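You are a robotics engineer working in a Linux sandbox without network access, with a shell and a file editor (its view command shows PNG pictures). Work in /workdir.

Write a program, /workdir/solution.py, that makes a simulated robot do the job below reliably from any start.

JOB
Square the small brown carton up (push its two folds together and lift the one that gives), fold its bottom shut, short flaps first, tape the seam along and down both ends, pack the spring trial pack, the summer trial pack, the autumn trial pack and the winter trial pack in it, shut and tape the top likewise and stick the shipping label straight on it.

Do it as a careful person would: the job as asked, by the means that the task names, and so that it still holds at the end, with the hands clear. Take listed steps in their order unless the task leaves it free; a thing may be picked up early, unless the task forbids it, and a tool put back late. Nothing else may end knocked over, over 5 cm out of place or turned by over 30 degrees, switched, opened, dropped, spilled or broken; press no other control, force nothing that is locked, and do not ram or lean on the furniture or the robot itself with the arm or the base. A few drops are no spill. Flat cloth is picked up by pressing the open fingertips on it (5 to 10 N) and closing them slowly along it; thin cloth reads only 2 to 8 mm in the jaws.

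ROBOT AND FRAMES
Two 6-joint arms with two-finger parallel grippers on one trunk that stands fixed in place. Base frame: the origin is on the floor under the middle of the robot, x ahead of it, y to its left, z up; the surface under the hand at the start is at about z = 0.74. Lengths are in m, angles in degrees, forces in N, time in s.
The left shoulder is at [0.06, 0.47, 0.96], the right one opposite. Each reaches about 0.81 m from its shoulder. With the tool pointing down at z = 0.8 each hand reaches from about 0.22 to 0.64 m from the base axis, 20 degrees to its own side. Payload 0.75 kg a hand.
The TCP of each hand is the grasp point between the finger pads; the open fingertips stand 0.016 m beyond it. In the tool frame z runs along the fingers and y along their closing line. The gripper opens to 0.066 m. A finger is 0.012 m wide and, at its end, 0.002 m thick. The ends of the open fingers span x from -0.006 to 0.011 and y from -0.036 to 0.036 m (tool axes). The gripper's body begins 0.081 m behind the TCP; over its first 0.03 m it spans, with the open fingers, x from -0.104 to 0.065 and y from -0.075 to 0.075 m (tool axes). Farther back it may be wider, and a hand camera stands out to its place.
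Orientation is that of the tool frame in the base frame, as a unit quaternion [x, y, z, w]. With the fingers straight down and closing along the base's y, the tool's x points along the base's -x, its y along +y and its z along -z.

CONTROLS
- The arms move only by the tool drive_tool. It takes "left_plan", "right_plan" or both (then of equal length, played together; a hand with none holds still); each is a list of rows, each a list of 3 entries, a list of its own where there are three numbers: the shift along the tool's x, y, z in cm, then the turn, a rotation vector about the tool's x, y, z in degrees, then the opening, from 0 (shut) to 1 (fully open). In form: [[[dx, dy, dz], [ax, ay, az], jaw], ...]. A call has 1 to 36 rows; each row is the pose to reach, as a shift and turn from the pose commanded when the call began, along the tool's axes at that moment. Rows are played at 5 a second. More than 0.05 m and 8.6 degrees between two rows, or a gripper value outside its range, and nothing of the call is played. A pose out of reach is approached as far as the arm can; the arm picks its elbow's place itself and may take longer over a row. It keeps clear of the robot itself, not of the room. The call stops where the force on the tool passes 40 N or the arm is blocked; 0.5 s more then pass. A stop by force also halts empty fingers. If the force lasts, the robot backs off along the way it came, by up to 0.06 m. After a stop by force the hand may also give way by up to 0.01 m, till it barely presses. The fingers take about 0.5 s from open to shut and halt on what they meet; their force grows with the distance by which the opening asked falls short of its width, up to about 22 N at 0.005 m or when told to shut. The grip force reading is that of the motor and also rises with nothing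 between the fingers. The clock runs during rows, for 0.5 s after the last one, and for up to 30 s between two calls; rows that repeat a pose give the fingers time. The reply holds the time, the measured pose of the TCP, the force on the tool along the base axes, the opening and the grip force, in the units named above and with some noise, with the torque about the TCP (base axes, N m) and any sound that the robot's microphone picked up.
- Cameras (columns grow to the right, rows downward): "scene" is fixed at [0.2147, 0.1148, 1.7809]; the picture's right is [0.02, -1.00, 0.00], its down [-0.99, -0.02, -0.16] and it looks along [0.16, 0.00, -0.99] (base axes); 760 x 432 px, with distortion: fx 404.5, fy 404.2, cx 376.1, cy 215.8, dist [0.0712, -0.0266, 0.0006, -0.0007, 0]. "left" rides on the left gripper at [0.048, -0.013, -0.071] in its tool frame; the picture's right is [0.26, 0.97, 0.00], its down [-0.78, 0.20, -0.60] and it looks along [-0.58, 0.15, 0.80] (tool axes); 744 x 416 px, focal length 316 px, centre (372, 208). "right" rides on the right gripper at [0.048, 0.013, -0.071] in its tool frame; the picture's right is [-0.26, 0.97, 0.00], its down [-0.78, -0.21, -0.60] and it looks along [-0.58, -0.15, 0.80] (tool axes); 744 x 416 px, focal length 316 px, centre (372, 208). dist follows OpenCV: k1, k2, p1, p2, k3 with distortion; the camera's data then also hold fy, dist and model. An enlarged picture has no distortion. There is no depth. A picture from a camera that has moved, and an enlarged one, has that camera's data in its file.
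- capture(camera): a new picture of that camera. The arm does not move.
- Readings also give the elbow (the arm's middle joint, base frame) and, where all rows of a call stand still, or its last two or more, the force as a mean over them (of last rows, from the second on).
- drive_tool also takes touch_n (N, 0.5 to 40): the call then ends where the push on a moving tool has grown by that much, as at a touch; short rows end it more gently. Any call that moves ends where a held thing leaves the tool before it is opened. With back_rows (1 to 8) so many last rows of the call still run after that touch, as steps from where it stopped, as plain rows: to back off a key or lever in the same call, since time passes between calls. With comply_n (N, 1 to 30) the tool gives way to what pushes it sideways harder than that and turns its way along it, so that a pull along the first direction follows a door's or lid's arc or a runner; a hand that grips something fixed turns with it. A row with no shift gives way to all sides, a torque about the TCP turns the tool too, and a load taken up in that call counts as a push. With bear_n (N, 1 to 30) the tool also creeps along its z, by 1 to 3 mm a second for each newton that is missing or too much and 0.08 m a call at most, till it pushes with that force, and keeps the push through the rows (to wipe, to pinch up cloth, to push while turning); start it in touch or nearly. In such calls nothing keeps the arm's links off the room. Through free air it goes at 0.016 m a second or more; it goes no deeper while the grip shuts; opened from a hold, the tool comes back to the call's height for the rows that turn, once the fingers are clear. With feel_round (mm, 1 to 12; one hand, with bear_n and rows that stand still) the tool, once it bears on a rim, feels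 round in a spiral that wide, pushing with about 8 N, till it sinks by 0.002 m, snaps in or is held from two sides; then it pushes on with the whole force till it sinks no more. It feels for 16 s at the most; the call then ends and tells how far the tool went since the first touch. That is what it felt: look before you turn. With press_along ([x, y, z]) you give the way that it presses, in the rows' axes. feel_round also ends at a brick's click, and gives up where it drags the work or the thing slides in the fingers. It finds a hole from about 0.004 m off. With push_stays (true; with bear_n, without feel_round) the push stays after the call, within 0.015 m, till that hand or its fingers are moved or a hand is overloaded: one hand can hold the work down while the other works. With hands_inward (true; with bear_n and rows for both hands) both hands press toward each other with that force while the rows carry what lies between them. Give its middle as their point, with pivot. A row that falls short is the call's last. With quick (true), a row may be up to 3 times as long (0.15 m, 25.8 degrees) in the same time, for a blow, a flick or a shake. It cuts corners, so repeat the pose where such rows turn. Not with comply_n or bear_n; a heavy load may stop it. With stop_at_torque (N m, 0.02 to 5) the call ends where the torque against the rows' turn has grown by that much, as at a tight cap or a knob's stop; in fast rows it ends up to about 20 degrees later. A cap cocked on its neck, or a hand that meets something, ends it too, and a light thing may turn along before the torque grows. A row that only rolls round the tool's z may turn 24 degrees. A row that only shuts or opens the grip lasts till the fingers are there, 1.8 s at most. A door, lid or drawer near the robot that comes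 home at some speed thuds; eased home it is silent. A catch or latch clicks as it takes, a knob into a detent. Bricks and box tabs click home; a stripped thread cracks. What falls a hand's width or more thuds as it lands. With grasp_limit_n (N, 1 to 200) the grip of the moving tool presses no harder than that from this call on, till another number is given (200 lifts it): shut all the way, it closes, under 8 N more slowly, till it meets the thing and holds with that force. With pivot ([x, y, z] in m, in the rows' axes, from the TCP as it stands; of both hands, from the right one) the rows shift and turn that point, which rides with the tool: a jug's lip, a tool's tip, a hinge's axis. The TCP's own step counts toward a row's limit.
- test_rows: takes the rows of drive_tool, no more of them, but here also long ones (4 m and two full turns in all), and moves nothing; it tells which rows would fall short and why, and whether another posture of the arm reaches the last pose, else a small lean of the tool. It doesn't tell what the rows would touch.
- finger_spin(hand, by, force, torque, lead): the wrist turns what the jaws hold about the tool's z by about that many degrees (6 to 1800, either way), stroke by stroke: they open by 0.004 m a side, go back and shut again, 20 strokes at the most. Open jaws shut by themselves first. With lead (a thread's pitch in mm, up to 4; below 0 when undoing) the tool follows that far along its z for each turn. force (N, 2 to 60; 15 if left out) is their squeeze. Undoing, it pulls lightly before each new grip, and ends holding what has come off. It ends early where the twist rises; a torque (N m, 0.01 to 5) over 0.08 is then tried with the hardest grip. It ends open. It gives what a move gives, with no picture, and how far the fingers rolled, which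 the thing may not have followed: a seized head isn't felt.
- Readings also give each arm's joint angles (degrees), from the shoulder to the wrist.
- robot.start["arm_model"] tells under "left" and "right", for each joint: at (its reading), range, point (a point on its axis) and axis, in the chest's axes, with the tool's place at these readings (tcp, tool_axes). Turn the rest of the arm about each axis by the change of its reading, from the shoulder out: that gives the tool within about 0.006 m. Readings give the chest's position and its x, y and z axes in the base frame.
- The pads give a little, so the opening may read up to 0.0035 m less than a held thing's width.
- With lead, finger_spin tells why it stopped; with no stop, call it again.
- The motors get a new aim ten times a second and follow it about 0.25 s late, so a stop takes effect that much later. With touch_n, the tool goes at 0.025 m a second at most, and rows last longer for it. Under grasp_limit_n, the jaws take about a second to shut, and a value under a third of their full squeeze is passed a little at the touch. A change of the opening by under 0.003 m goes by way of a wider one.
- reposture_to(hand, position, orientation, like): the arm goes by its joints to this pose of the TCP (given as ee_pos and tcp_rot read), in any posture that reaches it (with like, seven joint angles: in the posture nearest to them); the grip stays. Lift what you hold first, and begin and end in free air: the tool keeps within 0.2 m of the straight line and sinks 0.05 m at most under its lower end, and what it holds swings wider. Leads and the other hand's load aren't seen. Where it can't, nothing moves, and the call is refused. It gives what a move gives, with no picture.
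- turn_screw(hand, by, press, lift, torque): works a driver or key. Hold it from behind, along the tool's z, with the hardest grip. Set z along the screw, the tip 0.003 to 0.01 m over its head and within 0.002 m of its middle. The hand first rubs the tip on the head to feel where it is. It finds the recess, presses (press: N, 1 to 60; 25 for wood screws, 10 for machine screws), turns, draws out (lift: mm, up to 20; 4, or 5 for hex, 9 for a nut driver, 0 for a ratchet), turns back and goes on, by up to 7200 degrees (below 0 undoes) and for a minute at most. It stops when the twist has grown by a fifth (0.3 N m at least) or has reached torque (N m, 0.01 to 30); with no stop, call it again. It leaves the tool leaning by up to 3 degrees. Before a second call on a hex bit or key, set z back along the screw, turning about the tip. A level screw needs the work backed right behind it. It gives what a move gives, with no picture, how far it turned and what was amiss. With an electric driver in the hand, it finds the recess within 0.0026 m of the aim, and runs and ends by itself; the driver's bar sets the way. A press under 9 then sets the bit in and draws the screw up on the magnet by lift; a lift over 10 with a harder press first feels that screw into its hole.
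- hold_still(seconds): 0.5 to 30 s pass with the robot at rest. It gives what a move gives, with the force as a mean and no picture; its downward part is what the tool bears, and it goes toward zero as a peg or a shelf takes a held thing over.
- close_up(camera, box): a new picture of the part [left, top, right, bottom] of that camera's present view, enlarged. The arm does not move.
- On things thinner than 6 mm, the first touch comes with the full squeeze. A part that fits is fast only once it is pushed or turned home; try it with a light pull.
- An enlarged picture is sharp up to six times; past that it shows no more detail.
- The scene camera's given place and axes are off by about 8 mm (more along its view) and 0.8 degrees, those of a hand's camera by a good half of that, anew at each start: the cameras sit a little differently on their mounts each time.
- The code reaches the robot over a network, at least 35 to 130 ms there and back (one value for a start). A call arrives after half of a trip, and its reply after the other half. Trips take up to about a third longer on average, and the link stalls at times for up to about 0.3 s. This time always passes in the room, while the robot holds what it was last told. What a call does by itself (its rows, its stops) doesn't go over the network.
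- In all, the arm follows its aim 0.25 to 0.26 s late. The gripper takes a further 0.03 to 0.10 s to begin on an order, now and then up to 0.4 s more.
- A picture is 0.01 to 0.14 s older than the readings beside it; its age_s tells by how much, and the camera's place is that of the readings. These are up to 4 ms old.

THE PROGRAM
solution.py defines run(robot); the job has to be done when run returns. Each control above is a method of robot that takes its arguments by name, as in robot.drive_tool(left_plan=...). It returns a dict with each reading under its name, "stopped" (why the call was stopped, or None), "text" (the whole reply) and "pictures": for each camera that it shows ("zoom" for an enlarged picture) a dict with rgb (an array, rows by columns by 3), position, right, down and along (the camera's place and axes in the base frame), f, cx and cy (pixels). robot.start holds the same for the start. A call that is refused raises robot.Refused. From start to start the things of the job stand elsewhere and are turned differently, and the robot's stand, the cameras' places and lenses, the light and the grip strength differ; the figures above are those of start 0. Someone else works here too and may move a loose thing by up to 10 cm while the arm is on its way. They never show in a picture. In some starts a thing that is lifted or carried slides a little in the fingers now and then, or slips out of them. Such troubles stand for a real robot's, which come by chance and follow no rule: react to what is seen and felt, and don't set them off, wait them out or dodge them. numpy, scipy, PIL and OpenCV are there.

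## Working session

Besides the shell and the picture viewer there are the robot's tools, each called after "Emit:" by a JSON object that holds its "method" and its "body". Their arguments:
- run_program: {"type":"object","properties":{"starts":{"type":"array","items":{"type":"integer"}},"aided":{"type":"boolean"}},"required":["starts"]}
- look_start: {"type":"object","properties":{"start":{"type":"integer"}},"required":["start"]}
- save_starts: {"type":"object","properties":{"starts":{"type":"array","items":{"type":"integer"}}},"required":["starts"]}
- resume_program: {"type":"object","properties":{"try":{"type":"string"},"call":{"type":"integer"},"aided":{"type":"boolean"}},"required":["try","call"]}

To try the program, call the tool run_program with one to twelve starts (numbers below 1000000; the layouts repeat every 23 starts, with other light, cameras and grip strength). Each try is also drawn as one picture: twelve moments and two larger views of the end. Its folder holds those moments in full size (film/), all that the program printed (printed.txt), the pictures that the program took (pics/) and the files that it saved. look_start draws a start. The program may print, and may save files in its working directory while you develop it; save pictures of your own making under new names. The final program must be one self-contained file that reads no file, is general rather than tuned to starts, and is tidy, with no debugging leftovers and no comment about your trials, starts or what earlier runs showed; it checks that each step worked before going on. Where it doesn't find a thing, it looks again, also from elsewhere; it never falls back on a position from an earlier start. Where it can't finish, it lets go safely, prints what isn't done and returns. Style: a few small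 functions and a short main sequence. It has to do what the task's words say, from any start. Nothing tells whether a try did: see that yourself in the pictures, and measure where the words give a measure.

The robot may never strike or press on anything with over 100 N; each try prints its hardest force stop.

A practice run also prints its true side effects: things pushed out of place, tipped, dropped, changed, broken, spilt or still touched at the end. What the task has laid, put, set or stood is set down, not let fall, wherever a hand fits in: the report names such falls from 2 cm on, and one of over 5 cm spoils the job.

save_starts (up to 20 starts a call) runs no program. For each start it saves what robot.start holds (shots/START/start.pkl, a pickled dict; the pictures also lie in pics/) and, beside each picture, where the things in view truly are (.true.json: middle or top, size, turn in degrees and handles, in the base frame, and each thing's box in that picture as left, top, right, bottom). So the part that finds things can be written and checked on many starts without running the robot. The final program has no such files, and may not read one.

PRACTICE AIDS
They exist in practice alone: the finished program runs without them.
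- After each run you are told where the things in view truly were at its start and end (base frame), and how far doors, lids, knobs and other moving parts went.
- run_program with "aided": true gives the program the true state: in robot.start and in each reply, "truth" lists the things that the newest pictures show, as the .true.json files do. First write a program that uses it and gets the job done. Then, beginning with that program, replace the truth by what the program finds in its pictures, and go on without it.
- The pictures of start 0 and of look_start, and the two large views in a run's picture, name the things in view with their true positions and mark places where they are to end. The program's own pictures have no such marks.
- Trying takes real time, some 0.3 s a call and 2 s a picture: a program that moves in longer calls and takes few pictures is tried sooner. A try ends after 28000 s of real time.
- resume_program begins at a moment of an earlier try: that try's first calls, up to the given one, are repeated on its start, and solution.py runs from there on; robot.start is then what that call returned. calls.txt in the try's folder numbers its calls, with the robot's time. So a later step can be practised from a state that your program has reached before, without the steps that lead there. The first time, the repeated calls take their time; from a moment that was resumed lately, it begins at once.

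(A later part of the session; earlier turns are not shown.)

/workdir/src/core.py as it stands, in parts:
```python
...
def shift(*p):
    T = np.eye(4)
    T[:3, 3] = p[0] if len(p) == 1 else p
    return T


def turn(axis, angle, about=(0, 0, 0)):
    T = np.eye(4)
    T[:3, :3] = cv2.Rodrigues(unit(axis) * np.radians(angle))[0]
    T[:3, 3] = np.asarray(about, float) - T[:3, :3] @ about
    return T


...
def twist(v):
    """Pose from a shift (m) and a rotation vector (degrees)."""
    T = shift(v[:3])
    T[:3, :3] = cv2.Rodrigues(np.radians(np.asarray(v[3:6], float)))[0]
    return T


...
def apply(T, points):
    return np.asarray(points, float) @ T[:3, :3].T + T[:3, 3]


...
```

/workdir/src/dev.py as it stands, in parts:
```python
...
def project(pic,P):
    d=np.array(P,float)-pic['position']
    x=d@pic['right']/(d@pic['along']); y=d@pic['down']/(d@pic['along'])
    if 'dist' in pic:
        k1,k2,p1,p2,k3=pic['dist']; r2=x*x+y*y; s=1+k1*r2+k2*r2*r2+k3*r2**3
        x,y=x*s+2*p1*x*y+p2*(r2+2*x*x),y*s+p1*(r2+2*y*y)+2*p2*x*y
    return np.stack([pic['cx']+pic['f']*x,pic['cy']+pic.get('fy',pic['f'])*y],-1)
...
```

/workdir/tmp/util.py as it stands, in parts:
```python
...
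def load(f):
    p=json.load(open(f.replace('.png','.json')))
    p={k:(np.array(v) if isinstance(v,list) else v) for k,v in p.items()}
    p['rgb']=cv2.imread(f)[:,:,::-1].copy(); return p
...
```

View /workdir/start0/pics/000_scene.png

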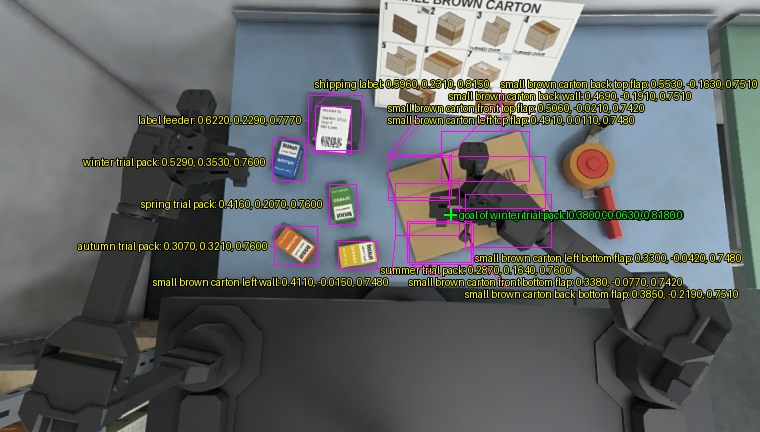

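```bash
cd /workdir; for r in 034 035 036 037 038 039; do echo "=== $r"; awk '/^def run/{p=1} p' runs/${r}_start11/solution.py; done | cut -c1-260; cat runs/038*/log.txt | cut -c1-240 | tail -40
```

```text
=== 034
def run(robot):
    g,x=begin(robot,'033','both')
    g.look('scene'); G=GF(g); log(g.robot.truth['red tape gun'])
    peek(g,apply(G,[0,0,0]),90)
    for frm,d in (([-0.3,0,1],0.2),([-0.1,-0.8,0.7],0.17),([0.1,0.7,0.7],0.17)):
        T=watch('right',apply(G,[0.08,-0.04,0]),G[:3,:3]@frm,d)
        if frm[1]: T=tool(T[:3,3],T[:3,2],x=[-1,0,0]) if False else T
        m,q=stroke(g,'right',[T]); log('margin',m,q)
        if m>0:
            g.go('right',T); peek(g,apply(G,[0.08,-0.04,0]),150,'right')
    park(g,'right')
=== 035
def run(robot):
    g,x=begin(robot,'033','both')
    def see(tag):
        peek(g,apply(g.pose('right')@inv(hold(45)),ROLLER),130); st(g,tag); show(g,'right','    '); log('    ',gunlog(g),[k for k in g.robot.now if 'tape' in k])
    g.look('scene'); G=GF(g); B=BF(g)
    take_gun(g,G,see); tape(g,B,see)
=== 036
def run(robot):
    g,x=begin(robot,'035','hanging'); B=x['B']
    def see(tag):
        peek(g,apply(B,[0.09,0,0.03]),190,'left'); st(g,tag,True); show(g,'right','    '); log('    ',gunlog(g),[k for k in g.robot.now if 'tape' in k])
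    tape(g,B,see)
    g.look('right')
=== 037
def run(robot):
    g,x=begin(robot,'035','hanging'); g.look('scene'); B=BF(g)
    def see(tag):
        peek(g,apply(B,[0.07,0,0.02]),150,'left'); st(g,tag,True); show(g,'right','    '); log('    ',*roller(g,B),[k for k in g.robot.now if 'tape' in k])
    H=inv(gun_true(g))@g.pose('right'); log('H',inv(hold(45))@H); tr=-B[:3,0]
    def P(u,z,phi): return gun_at(apply(B,[u,0,z]),tr,phi)@H
    g.move([B@finger([-0.05,0,-0.008],0,35),B@finger([-0.08,0,-0.012],0,38),B@finger([-0.08,0,-0.024],0,38)],None,step=0.008)
    g.go('right',P(0.2,0.07,-5),P(0.095,0.05,-5)); settle(g,'right',P(0.095,0.03,-5)); see('above')
    D=g.aim['right']@inv(P(0.095,0.03,-5))
    checkpoint(g,'above',B=B,D=D,H=H)
    g.go('right',D@P(0.095,-0.005,-5),None,None,None,step=0.005); see('down')
    g.go('right',D@P(0.06,-0.005,-5),step=0.005); see('rolled')
    g.go('right',D@P(0.06,-0.025,-5),None,None,step=0.005); see('harder')
    g.go('right',D@P(0.02,-0.025,-5),step=0.005); see('rolled')
    checkpoint(g,'laid',B=B,D=D,H=H)
    g.go('right',D@P(0.02,0.06,-5),step=0.006); see('raised')
    g.go('right',D@P(0.10,0.09,-5),step=0.006); see('back')
=== 038
def run(robot):
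    g,x=begin(robot,'037','above'); g.look('scene'); B=BF(g); H=x['H']; D=x['D']
    def see(tag):
        peek(g,apply(B,[0.07,0,0.01]),170,'left'); st(g,tag,True); show(g,'right','    '); log('    ',*roller(g,B),[k for k in g.robot.now if 'tape' in k])
    tr=-B[:3,0]
    def P(u,z,phi): return gun_at(apply(B,[u,0,z]),tr,phi)@H
    g.go('right',D@P(0.095,0.03,0),D@P(0.095,0.0,0),None,None,None,step=0.005); see('down')
    g.go('right',D@P(0.06,0.0,0),step=0.005); see('rolled')
    g.go('right',D@P(0.06,-0.02,0),None,None,step=0.005); see('harder')
    g.go('right',D@P(0.02,-0.02,0),step=0.005); see('rolled')
    checkpoint(g,'laid',B=B,D=D,H=H)
    g.go('right',D@P(0.02,0.06,0),step=0.006); see('raised')
    g.go('right',D@P(0.10,0.09,0),step=0.006); see('back')
    g.go('right',D@P(0.25,0.09,0),step=0.02); peek(g,apply(B,[0.06,0,0]),90)
=== 039
def run(robot):
    g,_=begin(robot,'038','148'); x=pickle.load(open('/workdir/runs/038_start11/ck/laid.pkl','rb'))[1]
    g.look('scene'); B=BF(g); H=x['H']; D=shift(-0.004,0,0)@x['D']
    def see(tag):
        g.look('scene'); log(tag,'#%d'%g.robot.n,*roller(g,B),'F',g.force('right'),g.robot.truth['C inside']['top'])
    tr=-B[:3,0]
    def P(u,z,phi): return gun_at(apply(B,[u,0,z]),tr,phi)@H
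    for phi in (0,25,50):
        g.go('right',D@P(0.16,0.0,phi),D@P(0.15,-0.045,phi),step=0.02); see('near %d'%phi)
        g.go('right',D@P(0.11,-0.045,phi),None,step=0.005); see('touch')
        g.go('right',D@P(0.09,-0.045,phi),None,step=0.005); see('press')
        g.go('right',D@P(0.095,-0.005,phi),None,step=0.005); see('up')
        g.go('right',D@P(0.22,0.06,phi),step=0.015); peek(g,apply(B,[0.1,0,-0.02]),70)
resumed at 122 clock 200.5 200.7
  #124 drive_tool:  | heard: rip
down #127 bbf=90.2 bw=89.0 fbf=90.3 ftf=0.4 lbf=90.0 rbf=90.0 rtf=-0.0 rw=91.0 | ([0.238, 0.009, 0.866], -84.0, 90) | F [ 1.2 -2.6 20.9] [0.4 1.8 7.1]
     r #127 t204 p [ 0.3215 -0.1068  1.1087] e [-6.  4.  8.] [ 1.3 -1.3  0.1] F [0.4 1.8 7.1] M [0.12, 0.21, -0.07] w 0.0219 q [ 71.   1.  92. -44.  69.  75.]
     roller [0.0936 0.0104 0.0128] phi 1 side -1 ['red tape gun']
  #128 drive_tool:  | heard: rip
rolled #131 bbf=90.2 bw=89.0 fbf=90.3 ftf=0.4 lbf=90.0 rbf=90.0 rtf=-0.0 rw=91.0 | ([0.238, 0.009, 0.866], -84.0, 90) | F [ 0.3 -2.6 22.6] [-1.  -4.   2.7]
     r #131 t207 p [ 0.3195 -0.0756  1.1087] e [-4.  0.  8.] [ 1.4 -1.3 -0.1] F [-1.  -4.   2.7] M [0.26, 0.02, 0.08] w 0.0219 q [ 73.   6.  84. -44.  72.  76.]
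     roller [0.0625 0.0119 0.0128] phi 1 side -2 ['red tape gun']
  #132 drive_tool:  | heard: rip
harder #135 bbf=90.3 bw=89.0 fbf=90.3 ftf=0.4 lbf=90.0 rbf=90.0 rtf=-0.0 rw=91.0 | ([0.238, 0.009, 0.866], -84.0, 90) | F [ 1.9 -3.  21.9] [-1.4 -0.2 15.4]
     r #135 t209 p [ 0.3223 -0.0732  1.1038] e [-1.  3. 23.] [ 3.9 -2.4 -1.2] F [-1.4 -0.2 15.4] M [0.46, 0.09, -0.12] w 0.0219 q [ 73.   6.  86. -45.  69.  80.]
     roller [0.0458 0.014  0.0129] phi 6 side -1 ['red tape gun']
  #136 drive_tool:  | heard: rip
rolled #139 bbf=90.3 fbf=90.3 ftf=0.4 lbf=90.0 rbf=90.0 rtf=-0.0 rw=91.0 | ([0.238, 0.009, 0.866], -84.0, 90) | F [ 0.9 -1.7 21.8] [-0.3 -4.8 11.2]
     r #139 t211 p [ 0.3212 -0.0364  1.1027] e [ 2. -0. 23.] [ 4.3 -2.5 -1.5] F [-0.3 -4.8 11.2] M [0.66, -0.06, 0.08] w 0.0219 q [ 74.  13.  77. -46.  72.  80.]
     roller [0.0073 0.0149 0.0117] phi 6 side -0 ['red tape gun']
CHECKPOINT laid call 139 t 211.1
  #140 drive_tool:  | heard: rip
raised #143 bbf=90.3 bw=88.9 fbf=90.3 ftf=0.4 lbf=90.0 rbf=90.0 rtf=-0.0 rw=91.1 | ([0.238, 0.009, 0.866], -84.0, 90) | F [ 0.2 -1.9 21.8] [-0.2 -6.7 -6.9]
     r #143 t215 p [ 0.3116 -0.0323  1.1589] e [-8.  3. -1.] [ 0.3 -0.3  0.2] F [-0.2 -6.7 -6.9] M [0.17, -0.06, 0.07] w 0.0217 q [ 75.  17.  60. -42.  84.  67.]
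     roller [ 0.0181 -0.      0.063 ] phi 1 side 1 ['red tape gun']
  #144 drive_tool:  | heard: snap
back #147 bbf=90.3 bw=88.9 fbf=90.3 ftf=0.4 lbf=90.0 rbf=90.0 rtf=-0.0 rw=91.1 | ([0.238, 0.009, 0.866], -84.0, 90) | F [ 0.3 -2.  22.5] [ 0.5  5.7 -0.5]
     r #147 t218 p [ 0.319  -0.1066  1.1826] e [-8.  8. -9.] [-0.6  0.2  0.1] F [ 0.5  5.7 -0.5] M [-0.01, 0.04, -0.06] w 0.0217 q [ 71.   3.  74. -40.  82.  63.]
     roller [ 0.0962 -0.0026  0.085 ] phi -0 side 2 ['red tape gun']
```

View /workdir/runs/038_start11/film.png

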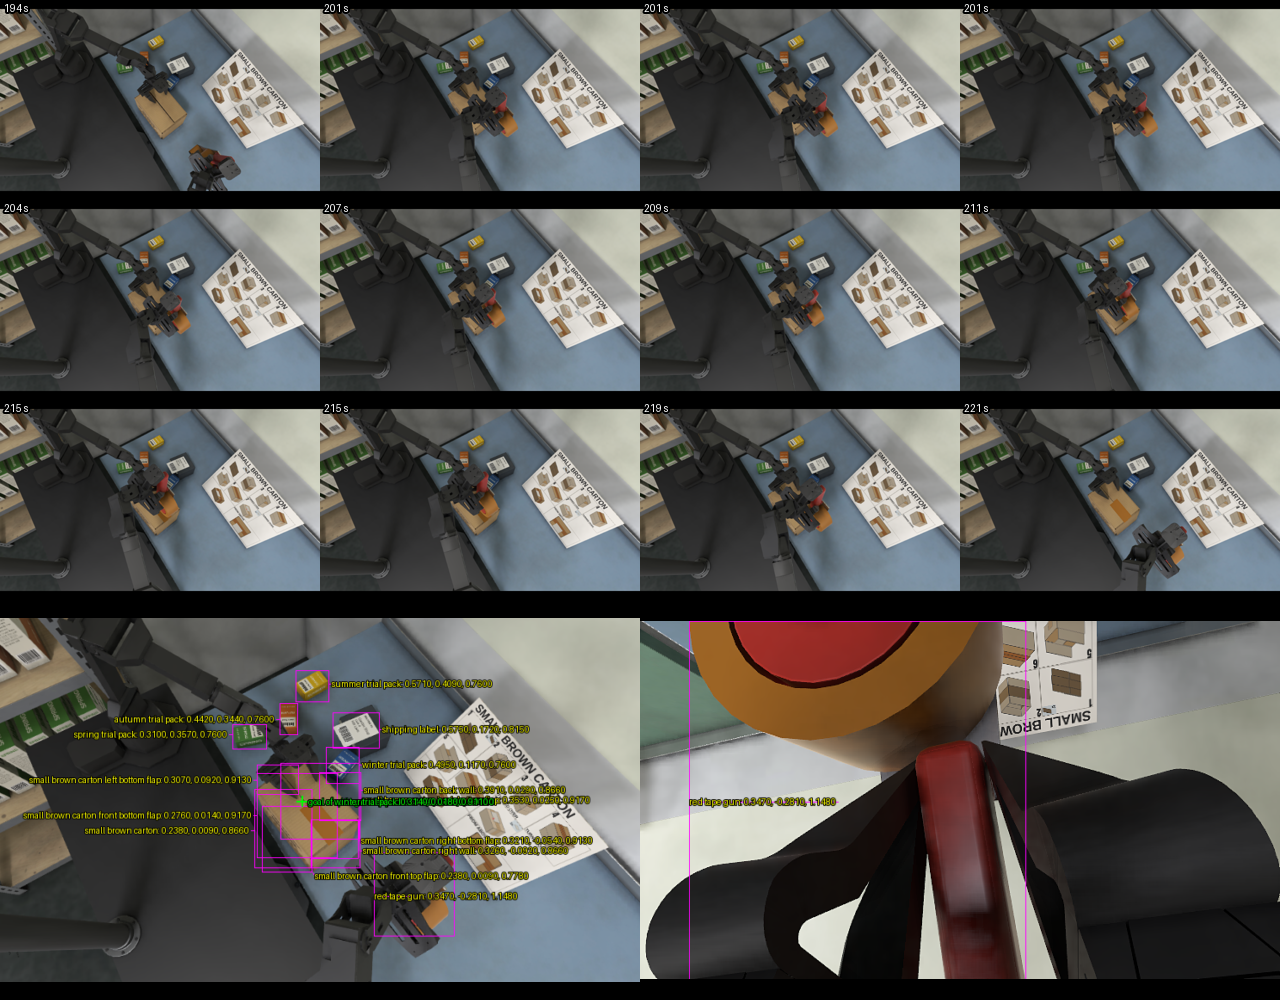

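```bash
cd /workdir; python3 - <<'E'
import json
for c in ('scene','left','right'):
    j=json.load(open(f'shots/11/pics/000_{c}.true.json'))
    print(c)
    for t in j['things']:
        if c=='scene' or 'flap' not in t['name']: print('  ',str(t)[:330])
E
cat shots/11/pics/000_left.json; cat runs/038*/calls.txt | tail -5; ls runs/038*/pics | head -20
```

```text
scene
   {'name': 'small brown carton', 'centre': [0.387, -0.12, 0.742], 'size': [0.22, 0.101, 0.004], 'yaw': -88.0, 'tilt': 0, 'foot_top_z': [0.74, 0.743]}
   {'name': 'spring trial pack', 'centre': [0.31, 0.357, 0.76], 'size': [0.052, 0.09, 0.04], 'yaw': -109.0, 'tilt': 0, 'foot_top_z': [0.74, 0.78], 'box': [276, 123, 316, 155]}
   {'name': 'small brown carton inside', 'top': [0.343, -0.122, 0.818], 'size': [0.208, 0.138], 'yaw': -88.0}
   {'name': 'summer trial pack', 'centre': [0.29, 0.193, 0.76], 'size': [0.052, 0.09, 0.04], 'yaw': 73.0, 'tilt': 0, 'foot_top_z': [0.74, 0.78], 'box': [300, 175, 341, 209]}
   {'name': 'autumn trial pack', 'centre': [0.442, 0.344, 0.76], 'size': [0.052, 0.09, 0.04], 'yaw': 149.0, 'tilt': 0, 'foot_top_z': [0.74, 0.78], 'box': [332, 101, 353, 138]}
   {'name': 'winter trial pack', 'centre': [0.438, 0.142, 0.76], 'size': [0.052, 0.09, 0.04], 'yaw': 128.0, 'tilt': 0, 'foot_top_z': [0.74, 0.78], 'box': [367, 157, 398, 197]}
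   {'name': 'shipping label', 'centre': [0.575, 0.172, 0.815], 'size': [0.076, 0.114, 0.0], 'yaw': -97.0, 'tilt': 0, 'foot_top_z': [0.814, 0.816], 'box': [395, 112, 450, 154]}
   {'name': 'small brown carton left wall', 'centre': [0.386, -0.085, 0.748], 'moves': 'turns', 'axis': [-1.0, -0.03, 0.0], 'pivot': [0.388, -0.16, 0.749], 'now': 2.0, 'shut_open': [90.0, 0.0], 'box': [381, 247, 451, 302]}
   {'name': 'small brown carton left bottom flap', 'centre': [0.301, -0.088, 0.748], 'handles': [[0.272, -0.112, 0.749]], 'moves': 'turns', 'axis': [0.03, -1.0, 0.03], 'pivot': [0.339, -0.087, 0.748], 'now': 0.0, 'shut_open': [90.0, 0.0], 'box': [355, 251, 386, 313]}
   {'name': 'small brown carton front bottom flap', 'centre': [0.298, -0.123, 0.742], 'handles': [[0.268, -0.088, 0.742]], 'moves': 'turns', 'axis': [-0.03, 1.0, 0.0], 'pivot': [0.337, -0.122, 0.742], 'now': 0.0, 'shut_open': [90.0, 0.0], 'box': [355, 269, 386, 316]}
   {'name': 'small brown carton left top flap', 'centre': [0.471, -0.083, 0.748], 'handles': [[0.501, -0.082, 0.748]], 'moves': 'turns', 'axis': [-0.03, 1.0, -0.03], 'pivot': [0.433, -0.084, 0.748], 'now': 0.0, 'shut_open': [90.0, 0.0], 'box': [416, 214, 475, 278]}
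   {'name': 'small brown carton front top flap', 'centre': [0.476, -0.118, 0.742], 'handles': [[0.506, -0.117, 0.742]], 'moves': 'turns', 'axis': [0.03, -1.0, 0.0], 'pivot': [0.438, -0.119, 0.742], 'now': 0.0, 'shut_open': [90.0, 0.0], 'box': [440, 214, 478, 279]}
   {'name': 'small brown carton back wall', 'centre': [0.392, -0.27, 0.751], 'moves': 'turns', 'axis': [-1.0, -0.03, 0.0], 'pivot': [0.395, -0.38, 0.749], 'now': 178.0, 'shut_open': [90.0, 0.0], 'box': [417, 278, 515, 391]}
   {'name': 'small brown carton back bottom flap', 'centre': [0.303, -0.273, 0.751], 'handles': [[0.274, -0.309, 0.751]], 'moves': 'turns', 'axis': [0.03, -1.0, 0.0], 'pivot': [0.341, -0.272, 0.751], 'now': 0.0, 'shut_open': [90.0, 0.0], 'box': [417, 304, 477, 411]}
   {'name': 'small brown carton back top flap', 'centre': [0.48, -0.267, 0.751], 'handles': [[0.51, -0.267, 0.751]], 'moves': 'turns', 'axis': [-0.03, 1.0, 0.0], 'pivot': [0.442, -0.269, 0.751], 'now': 0.0, 'shut_open': [90.0, 0.0], 'box': [453, 262, 541, 360]}
   {'name': 'label feeder', 'centre': [0.601, 0.168, 0.777], 'size': [0.12, 0.118, 0.075], 'yaw': -97.0, 'tilt': 0, 'foot_top_z': [0.74, 0.815], 'box': [401, 103, 464, 169]}
left
   {'name': 'small brown carton', 'centre': [0.387, -0.12, 0.742], 'size': [0.22, 0.101, 0.004], 'yaw': -88.0, 'tilt': 0, 'foot_top_z': [0.74, 0.743]}
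   {'name': 'spring trial pack', 'centre': [0.31, 0.357, 0.76], 'size': [0.052, 0.09, 0.04], 'yaw': -109.0, 'tilt': 0, 'foot_top_z': [0.74, 0.78], 'box': [385, 0, 520, 107]}
   {'name': 'small brown carton inside', 'top': [0.343, -0.122, 0.818], 'size': [0.208, 0.138], 'yaw': -88.0}
   {'name': 'summer trial pack', 'centre': [0.29, 0.193, 0.76], 'size': [0.052, 0.09, 0.04], 'yaw': 73.0, 'tilt': 0, 'foot_top_z': [0.74, 0.78], 'box': [237, 0, 255, 4]}
   {'name': 'autumn trial pack', 'centre': [0.442, 0.344, 0.76], 'size': [0.052, 0.09, 0.04], 'yaw': 149.0, 'tilt': 0, 'foot_top_z': [0.74, 0.78], 'box': [324, 112, 421, 216]}
   {'name': 'winter trial pack', 'centre': [0.438, 0.142, 0.76], 'size': [0.052, 0.09, 0.04], 'yaw': 128.0, 'tilt': 0, 'foot_top_z': [0.74, 0.78], 'box': [88, 28, 226, 140]}
   {'name': 'shipping label', 'centre': [0.575, 0.172, 0.815], 'size': [0.076, 0.114, 0.0], 'yaw': -97.0, 'tilt': 0, 'foot_top_z': [0.814, 0.816], 'box': [197, 273, 207, 292]}
   {'name': 'small brown carton left wall', 'centre': [0.386, -0.085, 0.748], 'moves': 'turns', 'axis': [-1.0, -0.03, 0.0], 'pivot': [0.388, -0.16, 0.749], 'now': 2.0, 'shut_open': [90.0, 0.0]}
   {'name': 'small brown carton back wall', 'centre': [0.392, -0.27, 0.751], 'moves': 'turns', 'axis': [-1.0, -0.03, 0.0], 'pivot': [0.395, -0.38, 0.749], 'now': 178.0, 'shut_open': [90.0, 0.0]}
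   {'name': 'label feeder', 'centre': [0.601, 0.168, 0.777], 'size': [0.12, 0.118, 0.075], 'yaw': -97.0, 'tilt': 0, 'foot_top_z': [0.74, 0.815], 'box': [192, 205, 256, 308]}
right
   {'name': 'small brown carton', 'centre': [0.387, -0.12, 0.742], 'size': [0.22, 0.101, 0.004], 'yaw': -88.0, 'tilt': 0, 'foot_top_z': [0.74, 0.743], 'box': [273, 2, 453, 120]}
   {'name': 'spring trial pack', 'centre': [0.31, 0.357, 0.76], 'size': [0.052, 0.09, 0.04], 'yaw': -109.0, 'tilt': 0, 'foot_top_z': [0.74, 0.78]}
   {'name': 'small brown carton inside', 'top': [0.343, -0.122, 0.818], 'size': [0.208, 0.138], 'yaw': -88.0}
   {'name': 'summer trial pack', 'centre': [0.29, 0.193, 0.76], 'size': [0.052, 0.09, 0.04], 'yaw': 73.0, 'tilt': 0, 'foot_top_z': [0.74, 0.78]}
   {'name': 'autumn trial pack', 'centre': [0.442, 0.344, 0.76], 'size': [0.052, 0.09, 0.04], 'yaw': 149.0, 'tilt': 0, 'foot_top_z': [0.74, 0.78]}
   {'name': 'winter trial pack', 'centre': [0.438, 0.142, 0.76], 'size': [0.052, 0.09, 0.04], 'yaw': 128.0, 'tilt': 0, 'foot_top_z': [0.74, 0.78], 'box': [563, 24, 702, 139]}
   {'name': 'shipping label', 'centre': [0.575, 0.172, 0.815], 'size': [0.076, 0.114, 0.0], 'yaw': -97.0, 'tilt': 0, 'foot_top_z': [0.814, 0.816], 'box': [633, 260, 697, 279]}
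   {'name': 'small brown carton left wall', 'centre': [0.386, -0.085, 0.748], 'moves': 'turns', 'axis': [-1.0, -0.03, 0.0], 'pivot': [0.388, -0.16, 0.749], 'now': 2.0, 'shut_open': [90.0, 0.0], 'box': [274, 9, 453, 154]}
   {'name': 'small brown carton back wall', 'centre': [0.392, -0.27, 0.751], 'moves': 'turns', 'axis': [-1.0, -0.03, 0.0], 'pivot': [0.395, -0.38, 0.749], 'now': 178.0, 'shut_open': [90.0, 0.0], 'box': [88, 59, 316, 199]}
   {'name': 'label feeder', 'centre': [0.601, 0.168, 0.777], 'size': [0.12, 0.118, 0.075], 'yaw': -97.0, 'tilt': 0, 'foot_top_z': [0.74, 0.815], 'box': [655, 263, 714, 292]}
{"position": [0.2915, 0.2945, 1.0519], "right": [-0.2549, 0.9669, 0.0099], "down": [0.7834, 0.2005, 0.5883], "along": [0.5669, 0.1577, -0.8086], "f": 316.0, "cx": 372.0, "cy": 208.0, "age_s": 0.021}145 218.6 s capture
146 218.7 s close_up
147 218.7 s capture
148 220.9 s drive_tool
149 221.0 s close_up
157_scene.json
157_scene.png
158_scene.json
158_scene.png
160_left.json
160_left.png
161_zoom.json
161_zoom.png
162_scene.json
162_scene.png
164_left.json
164_left.png
165_zoom.json
165_zoom.png
166_scene.json
166_scene.png
168_left.json
168_left.png
169_zoom.json
169_zoom.png
```

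```bash
cd /workdir; cat > tmp/err.py <<'E'
import sys,json,glob,pickle
exec(open('src/core.py').read()); exec(open('src/rig.py').read()); exec(open('src/job.py').read()); exec(open('src/dev.py').read())
def load(f):
    p=json.load(open(f[:-4]+'.json')); return {k:(np.array(v) if isinstance(v,list) else v) for k,v in p.items()}
def campose(p):
    T=shift(p['position']); T[:3,:3]=np.column_stack([p['right'],p['down'],p['along']]); return T
def withpose(p,T): return {**p,'position':T[:3,3],'right':T[:3,0],'down':T[:3,1],'along':T[:3,2]}
cs=np.array([[a,b,c] for a in(-.5,.5) for b in(-.5,.5) for c in(-.5,.5)])
for s in sorted(int(d.split('/')[1]) for d in glob.glob('shots/*')):
  out=''
  for cam in ('left','scene'):
    f=f'shots/{s}/pics/000_{cam}.png'; p=load(f); th=json.load(open(f[:-4]+'.true.json'))['things']
    obs=[]
    for t in th:
        if 'pack' in t['name'] and 'box' in t:
            b=np.array(t['box'],float); P=apply(shift(t['centre'])@turn(Z,t['yaw']),cs*t['size']); uv=project(p,P); m=np.r_[uv.min(0),uv.max(0)]
            if b.min()>1 and b[2]<742 and b[3]<414 and np.abs((b[2:]-b[:2])/(m[2:]-m[:2])-1).max()<0.2: obs.append((P,b))
    if len(obs)<2: out+=' | %s n=%d'%(cam,len(obs)); continue
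    C=campose(p)
    def res(v):
        D=twist(v); T=D@C; T[:3,3]=C[:3,3]+v[:3]; q=withpose(p,T)
        return np.concatenate([np.r_[project(q,P).min(0),project(q,P).max(0)]-b for P,b in obs]+[v[:3]/0.006,v[3:]/4])
    r=least_squares(res,np.zeros(6),loss='soft_l1',x_scale=[.001]*3+[1]*3)
    out+=' | %s n=%d px0 %4.1f d %s r %s rms %.1f'%(cam,len(obs),np.abs(res(np.zeros(6))[:-6]).mean(),(r.x[:3]*1000).round(0),r.x[3:].round(1),r.fun[:-6].std())
  print(s,out)
E
python3 tmp/err.py
```

```text
0  | left n=1 | scene n=4 px0  1.4 d [1. 0. 0.] r [ 0.1 -0.2  0.3] rms 0.4
1  | left n=3 px0  2.7 d [ 1. -4. -0.] r [ 0.5 -0.3  1.5] rms 0.4 | scene n=4 px0  1.0 d [-0. -1.  9.] r [-0.1  0.  -0.1] rms 1.1
2  | left n=0 | scene n=4 px0  5.7 d [ 0. -0.  0.] r [-1.4 -0.2  0.7] rms 0.3
3  | left n=0 | scene n=4 px0  5.1 d [ 0.  1. -1.] r [ 0.5 -0.2  0.6] rms 0.5
4  | left n=2 px0 18.6 d [1. 1. 4.] r [ 3.3 -0.6  1. ] rms 4.6 | scene n=4 px0  6.3 d [-0.  2.  0.] r [-1.1 -0.7 -0.3] rms 0.9
5  | left n=1 | scene n=4 px0  4.0 d [-0. -0.  0.] r [0.1 0.6 0.6] rms 0.4
6  | left n=0 | scene n=4 px0  0.7 d [-1. -0.  6.] r [-0.2 -0.   0.6] rms 0.4
7  | left n=1 | scene n=4 px0  2.9 d [ 1.  1. -1.] r [-0.3 -0.2 -0.5] rms 0.5
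8  | left n=1 | scene n=4 px0  3.2 d [-1.  0.  0.] r [ 0.3 -1.   0.7] rms 0.6
9  | left n=1 | scene n=4 px0  2.0 d [ 0.  1. -1.] r [0.1 0.2 0.8] rms 0.3
10  | left n=0 | scene n=4 px0  2.7 d [-1. -5.  1.] r [-0.5  0.1 -0.1] rms 0.6
11  | left n=2 px0  9.6 d [ 1. -6.  1.] r [-0.7 -0.3  5.4] rms 4.9 | scene n=4 px0  6.1 d [-1. -1.  1.] r [1.  0.3 0.2] rms 0.9
12  | left n=2 px0  9.3 d [-1. -1.  8.] r [-0.9 -0.9  4.4] rms 4.7 | scene n=4 px0  4.3 d [ 0. -1. -1.] r [ 0.2  0.8 -0.6] rms 1.9
13  | left n=2 px0 18.8 d [-1.  2.  6.] r [ 3.9 -1.3  0.2] rms 0.7 | scene n=4 px0  2.9 d [-0.  0.  2.] r [0.1 0.4 0.8] rms 0.7
14  | left n=1 | scene n=4 px0  2.0 d [-1. -1.  6.] r [-0.1  0.4  0.1] rms 0.5
15  | left n=2 px0 11.5 d [ 1. -0.  1.] r [-1.7  3.2  5.5] rms 7.1 | scene n=4 px0  4.5 d [ 1.  1. -2.] r [-0.4  0.8 -0.5] rms 1.6
16  | left n=2 px0  2.6 d [-1. -2.  2.] r [ 1.  -0.8 -1.1] rms 0.4 | scene n=3 px0  3.7 d [ 2.  1. -5.] r [ 0.7 -0.2 -0.3] rms 0.5
17  | left n=2 px0 19.8 d [-0. -2.  9.] r [-0.8  2.1 -5. ] rms 1.6 | scene n=3 px0  4.3 d [0. 0. 0.] r [ 0.1  0.5 -0.8] rms 2.1
18  | left n=2 px0 11.2 d [-2.  1. 17.] r [ 2.7  0.5 -1. ] rms 0.3 | scene n=4 px0  4.6 d [ 0. -2.  2.] r [ 0.4 -0.8  0.4] rms 0.4
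19  | left n=2 px0  3.3 d [ 2. -1. -4.] r [-0.1  0.9  0.9] rms 0.5 | scene n=4 px0  4.0 d [-0.  0.  0.] r [ 0.5 -0.3  0.7] rms 0.4
20  | left n=2 px0  6.2 d [-1.  0.  7.] r [-1.3  0.7  0.6] rms 0.3 | scene n=4 px0  1.6 d [ 1.  1. -2.] r [-0.3  0.   0. ] rms 0.4
21  | left n=0 | scene n=4 px0  3.0 d [ 0. -1.  2.] r [-0.1 -0.6  0.1] rms 0.4
22  | left n=1 | scene n=4 px0  5.5 d [ 0. -0.  2.] r [ 0.5 -0.9 -0.3] rms 0.5
23  | left n=2 px0 12.2 d [-1. -1.  8.] r [-3.2  0.1 -0.4] rms 0.5 | scene n=4 px0  3.2 d [0. 0. 2.] r [-0.3  0.6  0.2] rms 1.5
24  | left n=1 | scene n=2 px0  0.7 d [-0. -1.  0.] r [ 0.1  0.1 -0.2] rms 0.4
27  | left n=2 px0 11.7 d [ 2.  1. -4.] r [ 2.5 -0.7  0.7] rms 0.4 | scene n=3 px0  2.4 d [-1. -1.  3.] r [-0.   0.4  0. ] rms 1.6
33  | left n=0 | scene n=4 px0  3.9 d [0. 1. 1.] r [-0.8  0.4  0.4] rms 0.6
36  | left n=1 | scene n=4 px0  2.8 d [0. 0. 0.] r [-0.2  0.3  0.3] rms 0.9
46  | left n=1 | scene n=4 px0  1.6 d [-1. -0.  3.] r [-0.   0.2 -0.4] rms 0.5
```

```bash
cd /workdir; awk '/^def take_gun/{p=1} /^def run/{p=0} p' runs/035_start11/solution.py; cat runs/035*/log.txt | cut -c1-230 | head -30; awk '/^def variant/{q=1} q&&/^def (opening|square|run|open)/{p=1} p' runs/024_start11/solution.py; cat runs/024_start8/log.txt | cut -c1-200 | tail -32
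```

```text
def take_gun(g,G,see):
    T=G@hold(42)
    g.go('right',(lifted(T,0.14),1.0),lifted(T,0.05)); settle(g,'right',lifted(T,0.05))
    g.go('right',lifted(g.aim['right'],-0.05),step=0.012); g.go('right',0.0); see('gripped')
    g.go('right',lifted(T,0.06),step=0.01); g.go('right',lifted(T,0.25),step=0.02); see('lifted')
def tape(g,B,see):
    H=hold(45); tr=-B[:3,0]
    def P(u,z,phi): return gun_at(apply(B,[u,0,z]),tr,phi)@H
    g.go('right',P(0.25,-0.02,10),step=0.02,angle=6); see('hanging')
    checkpoint(g,'hanging',B=B)
    settle(g,'right',P(0.16,-0.05,10)); see('settled')
    D=g.aim['right']@inv(P(0.16,-0.05,10))
    touch(g,'right',0.06*tr,4); see('wall')
    u=(inv(B)@inv(D)@g.aim['right']@inv(H)@shift(ROLLER))[0,3]; log('u',u)
    g.go('right',D@P(u,-0.01,10),step=0.005); see('up')
    g.go('right',D@P(u-0.005,0.004,10),D@P(u-0.02,0.006,10),D@P(u-0.04,0.004,10),step=0.005); see('corner')
    g.go('right',D@P(0.04,0.004,10),step=0.006); see('top')
    checkpoint(g,'laid',B=B,D=D)
    g.go('right',D@P(0.04,0.05,10),step=0.006); see('raised')
resumed at 100 clock 170.8 171.0
gripped #109 bbf=82.4 bw=89.3 fbf=88.6 ftf=1.8 lbf=89.6 lw=90.7 rbf=89.6 rw=90.7 | ([0.256, -0.024, 0.866], -85.0, 90) | F [ 2.1 -2.5 13.4] [-3.8  1.5  2.3]
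     r #109 t183 p [ 0.3845 -0.5418  0.77  ] e [ 3. 13. -3.] [ 1.6 -0.8  0.5] F [-3.8  1.5  2.3] M [-0.02, -0.28, -0.11] w 0.0216 q [-29.  23. 147. 126.  35.  11.]
     ([0.426, -0.505, 0.769], 16.0, 0, [[0.34, -0.547, 0.769]]) ['red tape gun']
lifted #112 bbf=83.0 bw=89.3 fbf=88.9 ftf=1.8 lbf=89.6 lw=90.7 rbf=89.6 rw=90.7 | ([0.256, -0.024, 0.866], -85.0, 90) | F [ 1.2 -0.6 14.2] [ 0.4 -1.9 -5.9]
     r #112 t188 p [ 0.38   -0.5347  1.0041] e [ -4.   7. -15.] [2.1 0.7 0.8] F [ 0.4 -1.9 -5.9] M [-0.17, 0.12, -0.06] w 0.0217 q [-29. -22. 133.  43.  47. 111.]
     ([0.411, -0.498, 0.991], 19.0, 6, [[0.328, -0.544, 1.0]]) ['red tape gun']
hanging #114 bbf=83.3 bw=89.3 fbf=89.0 ftf=1.8 lbf=89.6 lw=90.7 rbf=89.6 rw=90.7 | ([0.256, -0.024, 0.866], -85.0, 90) | F [ 0.7 -0.8 12.5] [-2.4 -0.9 -5.7]
     r #114 t194 p [ 0.3544 -0.3311  1.0655] e [-6.  2. -6.] [0.9 0.3 0.4] F [-2.4 -0.9 -5.7] M [0.06, -0.08, 0.05] w 0.0217 q [ 32. -33. 130. -18.  39.  41.]
     ([0.364, -0.345, 1.02], 97.0, 90, [[0.365, -0.343, 1.115]]) ['red tape gun']
CHECKPOINT hanging call 114 t 193.8
settled #117 bbf=83.4 bw=89.3 fbf=89.0 ftf=1.8 lbf=89.6 lw=90.7 rbf=89.6 rw=90.7 | ([0.256, -0.024, 0.866], -85.0, 90) | F [-0.5 -0.9 12.6] [-1.2 -2.6 -5.5]
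     r #117 t196 p [ 0.3532 -0.245   1.0421] e [-6.  1. -6.] [0.6 0.2 0. ] F [-1.2 -2.6 -5.5] M [0.14, 0.05, -0.03] w 0.0217 q [ 51. -20. 125. -39.  42.  72.]
     ([0.366, -0.261, 1.0], 87.0, 91, [[0.364, -0.257, 1.095]]) ['red tape gun']
wall #119 bbf=83.5 bw=89.3 fbf=89.1 ftf=1.8 lbf=89.6 lw=90.7 rbf=89.6 rw=90.7 | ([0.256, -0.024, 0.866], -85.0, 90) | F [-0.3 -0.4 13.3] [-0.9 -4.2 -5.7]
     r #119 t200 p [ 0.3497 -0.1896  1.0431] e [-4. -3. -5.] [-0.4 -0.1  0.2] F [-0.9 -4.2 -5.7] M [-0.09, 0.07, 0.1] w 0.0217 q [ 59. -11. 117. -44.  47.  80.]
     ([0.364, -0.207, 1.002], 80.0, 92, [[0.361, -0.201, 1.097]]) ['red tape gun']
u 0.10000496432078802
up #121 bbf=83.7 bw=89.3 fbf=89.1 ftf=1.8 lbf=89.6 lw=90.7 rbf=89.6 rw=90.7 | ([0.256, -0.024, 0.866], -85.0, 90) | F [ 0.1 -0.2 13.7] [ 1.  -1.4 -7.6]
     r #121 t202 p [ 0.3504 -0.1854  1.0737] e [ -3.   0. -14.] [-1.9  0.2  0.5] F [ 1.  -1.4 -7.6] M [-0.2, -0.05, 0.08] w 0.0217 q [ 59. -11. 111. -40.  53.  74.]
     ([0.364, -0.204, 1.033], 84.0, 91, [[0.362, -0.196, 1.128]]) ['red tape gun']
corner #123 bbf=84.0 bw=89.3 fbf=89.2 ftf=1.8 lbf=89.6 lw=90.7 rbf=89.7 rw=90.7 | ([0.256, -0.024, 0.866], -85.0, 90) | F [ 0.1 -0.4 13.2] [  0.8 -10.5   2.4]
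     r #123 t205 p [ 0.3561 -0.1589  1.1052] e [  6. -13.   4.] [-3.1 -2.1  0.9] F [  0.8 -10.5   2.4] M [-0.83, -0.05, 0.09] w 0.0227 q [ 62.  -7. 102. -41.  58.  72.]
     ([0.37, -0.181, 1.066], -19.0, 91, [[0.367, -0.163, 1.16]]) ['red tape gun']
top #125 bbf=84.3 bw=89.2 fbf=89.3 ftf=1.1 lbf=89.6 lw=90.8 rbf=89.7 rw=90.8 | ([0.257, -0.023, 0.866], -85.0, 90) | F [ 0.3 -0.4 12.2] [ -0.4 -12.8   4.7]
     r #125 t207 p [ 0.361  -0.1443  1.1065] e [ 13. -18.   6.] [-4.1 -2.7  0.7] F [ -0.4 -12.8   4.7] M [-1.43, 0.01, -0.08] w 0.0235 q [ 62.  -4.  98. -42.  60.  72.]
     ([0.375, -0.169, 1.069], -85.0, 90, [[0.372, -0.144, 1.161]]) ['red tape gun']
CHECKPOINT laid call 125 t 206.6
raised #127 bbf=88.4 bw=88.7 fbf=90.1 ftf=1.1 lbf=89.8 lw=91.3 rbf=89.8 rw=91.3 | ([0.256, -0.023, 0.866], -86.0, 90) | F [-0.1 -0.1 13.9] [-1.8 -4.  -7.1]
     r #127 t209 p [ 0.3393 -0.1228  1.1432] e [-9.  3. -4.] [ 0.2 -0.3  0.4] F [-1.8 -4.  -7.1] M [0.11, -0.05, 0.1] w 0.0216 q [ 66.  -3.  90. -38.  66.  72.]
def square(g,mode):
    C=CF(g); push=fold_hands(C)[1]
    def block(u,z,jaw=1.0,lean=30): return C@finger([u,0,z],0,lean,-90)@shift(0,-jaw*JAW/2,0),jaw
    g.move([block(-0.13,0.10),block(-0.13,0.03)],[push(0.28,0.10),push(0.28,0.03)])
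    for h in SIDES: touch(g,h)
    zl=g.aim['left'][2,3]-block(0,0)[0][2,3]+0.003; zr=g.aim['right'][2,3]-push(0,0)[0][2,3]+0.003; log('z',zl,zr)
    g.move(block(-0.11+0.022,zl),push(0.26-0.034,zr),step=0.008); st(g,'push')
    def arc(a,e,t,low):
        P=np.array([0.11+0.15*cosd(a),0.15*sind(a)]); d=unit(P+[0.11,0]); P=P-e*d
        return push(P[0],P[1]-low+zr,t)
    def say(a): log(a,wall(g),g.force('left'),g.force('right'),CF(g)[:2,3])
    for a,el,e,t,w,ll in ((10,.022,.034,10,1,30),(20,.022,.034,10,0.7,30),(30,.02,.03,10,0.3,30),(45,.015,.025,10,0,33),(60,.012,.02,5,0,38),(72,.01,.016,0,0,42)):
        g.move(block(-0.11+el,zl,w,ll),arc(a,e,t,0.012*min(1,a/30)),step=0.008,angle=4); say(a)
    peek(g,apply(C,[0.0,0,0.05]),150)
    if mode=='wedge':
        g.move(block(-0.11+.008,zl,0,42),arc(85,0.01,-12,0.022),step=0.008,angle=4); say(85); peek(g,apply(C,[0.0,0,0.05]),150)
        g.move([block(-0.15,zl+0.01,0,42),block(-0.24,0.1,0)],None,step=0.012); say('gone')
        for a,t in ((100,-20),(115,-20),(132,-20)):
            g.move(None,arc(a,0.005,t,0.022),step=0.008,angle=4); peek(g,apply(C,[0.0,0,0.05]),150); say(a)
        g.move(None,[arc(110,0,-15,0.01),arc(90,-0.005,-5,0),arc(70,-0.02,10,0),push(0.2,0.22)],step=0.012)
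    else:
        g.move([block(-0.115,zl,0,42)],[arc(50,0,10,0.012),arc(25,-0.01,10,0.012),push(0.30,0.06),push(0.30,0.15)],step=0.012); say('rest')
        def jaws(a,down,e=0.0):
            b=0.033; return C@finger([0.11+0.15*cosd(a)-b/np.tan(np.radians(max(a,60)))-e,0,0.15*sind(a)-b-down],180,30,90)@shift(0,0.033,0),1.0
        g.move(block(-0.11+0.008,zl,0,42),[jaws(22,-0.05,-0.04),jaws(22,0,-0.04),jaws(22,0,0.008),jaws(32,0,0.012)],step=0.012); say('caught'); peek(g,apply(C,[0.0,0,0.05]),150)
        for a,d in ((45,0.0),(60,0.003),(75,0.008),(85,0.016)):
            g.move(None,jaws(a,d,0.012),step=0.008); say(a)
        peek(g,apply(C,[0.0,0,0.05]),150)
        g.move([block(-0.15,zl+0.01,0,42),block(-0.24,0.1,0)],None,step=0.012); say('gone')
        for a in (100,115,132):
            g.move(None,jaws(a,0.016,0.008),step=0.008); say(a)
        peek(g,apply(C,[0.0,0,0.05]),150)
        g.move(None,[jaws(110,0.008),jaws(90,0),jaws(75,-0.02,-0.02),jaws(75,-0.08,-0.04)],step=0.012)
    peek(g,apply(C,[0.0,0,0.05]),150); say('released')
    park(g); st(g,'later',cap=True); checkpoint(g,'square')
def run(robot):
    g,_=begin(robot); v=variant(['wedge','jaws'])
    park(g); clear_packs(g); park(g); g.look('scene')
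    drag_flat(g,CF(g),C0); park(g); st(g,'dragged',cap=True); checkpoint(g,'dragged')
    square(g,v)
VARIANT jaws 17:01:08
autumn l #7 t12 p [0.4282 0.1642 0.8381] e [ -3.   4. -17.] [ 1.7  1.2 -0.1] F [ 0.3 -0.1 -4.9] M [-0.12, -0.08, 0.01] w 0.0523 q [40. 35. 82. -0. 66.  2.]
autumn to [0.31 0.25] 59.99999999999999 [0.307, 0.249, 0.76]
winter l #20 t29 p [0.5958 0.1673 0.7965] e [11.  3. 20.] [-0.6 -2.   0.4] F [-1.6  2.  13.3] M [0.06, 0.11, -0.08] w 0.0 q [30. 51. 62. -3. 47. 64.]
MISSED winter
dragged #31 bbf=0.0 btf=0.0 bw=178.0 | None | F [ 1.2  0.  -0.4] [ 0.  -0.9 -2.8]
CHECKPOINT dragged call 31 t 51.3
z 0.007038461538461546 0.004153846153846172
push #35 bbf=0.0 btf=0.0 bw=177.3 fbf=0.1 ftf=0.0 lbf=0.0 ltf=0.0 lw=2.7 | None | F [-11.1  26.7  13. ] [ -3.3 -22.5   2.3]
10 6.0 [-8.4 23.  11.1] [  1.2 -17.7  -3.2] [ 0.4139 -0.0676]
20 13.9 [ 1.8 14.3 12.9] [ -0.4 -20.    0.2] [ 0.42   -0.0694]
30 19.6 [ 5.5 10.4  8.5] [  0.9 -19.4  -2.7] [ 0.423  -0.0692]
45 18.3 [ 3.2 11.7 11.1] [ -0.9 -21.3   0.1] [ 0.421  -0.0524]
  #40 drive_tool: stopped in row 4 (right hand): the arm was blocked (hand on something outside); the comman | 
60 2.3 [-2.9  1.2  0.4] [2.4 0.3 0.8] [ 0.4259 -0.0596]
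72 2.3 [ 1.3 -2.   0. ] [-4.5 -4.1  0.5] [ 0.4259 -0.0596]
rest 2.7 [ 2.7 -3.3 -2.7] [ 0.1  0.9 -3.2] [ 0.424 -0.057]
caught 2.7 [-1.3  2.1  1.3] [ 0.1  0.4 -4.1] [ 0.424 -0.057]
45 2.7 [-1.7  2.5  0.7] [-0.6 -0.1 -3.9] [ 0.424 -0.057]
60 2.7 [-0.9  1.   1.1] [-0.4 -0.4 -3.7] [ 0.424 -0.057]
75 2.7 [-1.6  1.2  0.1] [-2.4 -0.9 -1.5] [ 0.424 -0.057]
85 2.7 [-0.7  0.2  0.6] [-4.  -2.4  1.1] [ 0.424 -0.057]
gone 2.7 [ 4.4 -2.2 -1.5] [-3.7 -2.2  0.2] [ 0.424 -0.057]
100 2.7 [ 3.2 -2.8 -2.4] [-4.3 -1.9  1.5] [ 0.424 -0.057]
115 2.7 [ 2.9 -2.5 -2.8] [-4.4 -2.5  1.5] [ 0.424 -0.057]
132 2.7 [ 3.3 -1.9 -1.9] [-3.3 -4.5  1.9] [ 0.424 -0.057]
released 2.7 [ 3.1 -2.9 -2.5] [-0.1 -0.5 -2.5] [ 0.424 -0.057]
later #59 bbf=0.0 btf=0.1 bw=177.3 | ([0.424, -0.057, 0.742], -87.0, 0) | F [ 0.6  0.9 -2.1] [2.8 1.1 1.8]
CHECKPOINT square call 59 t 103.8
```

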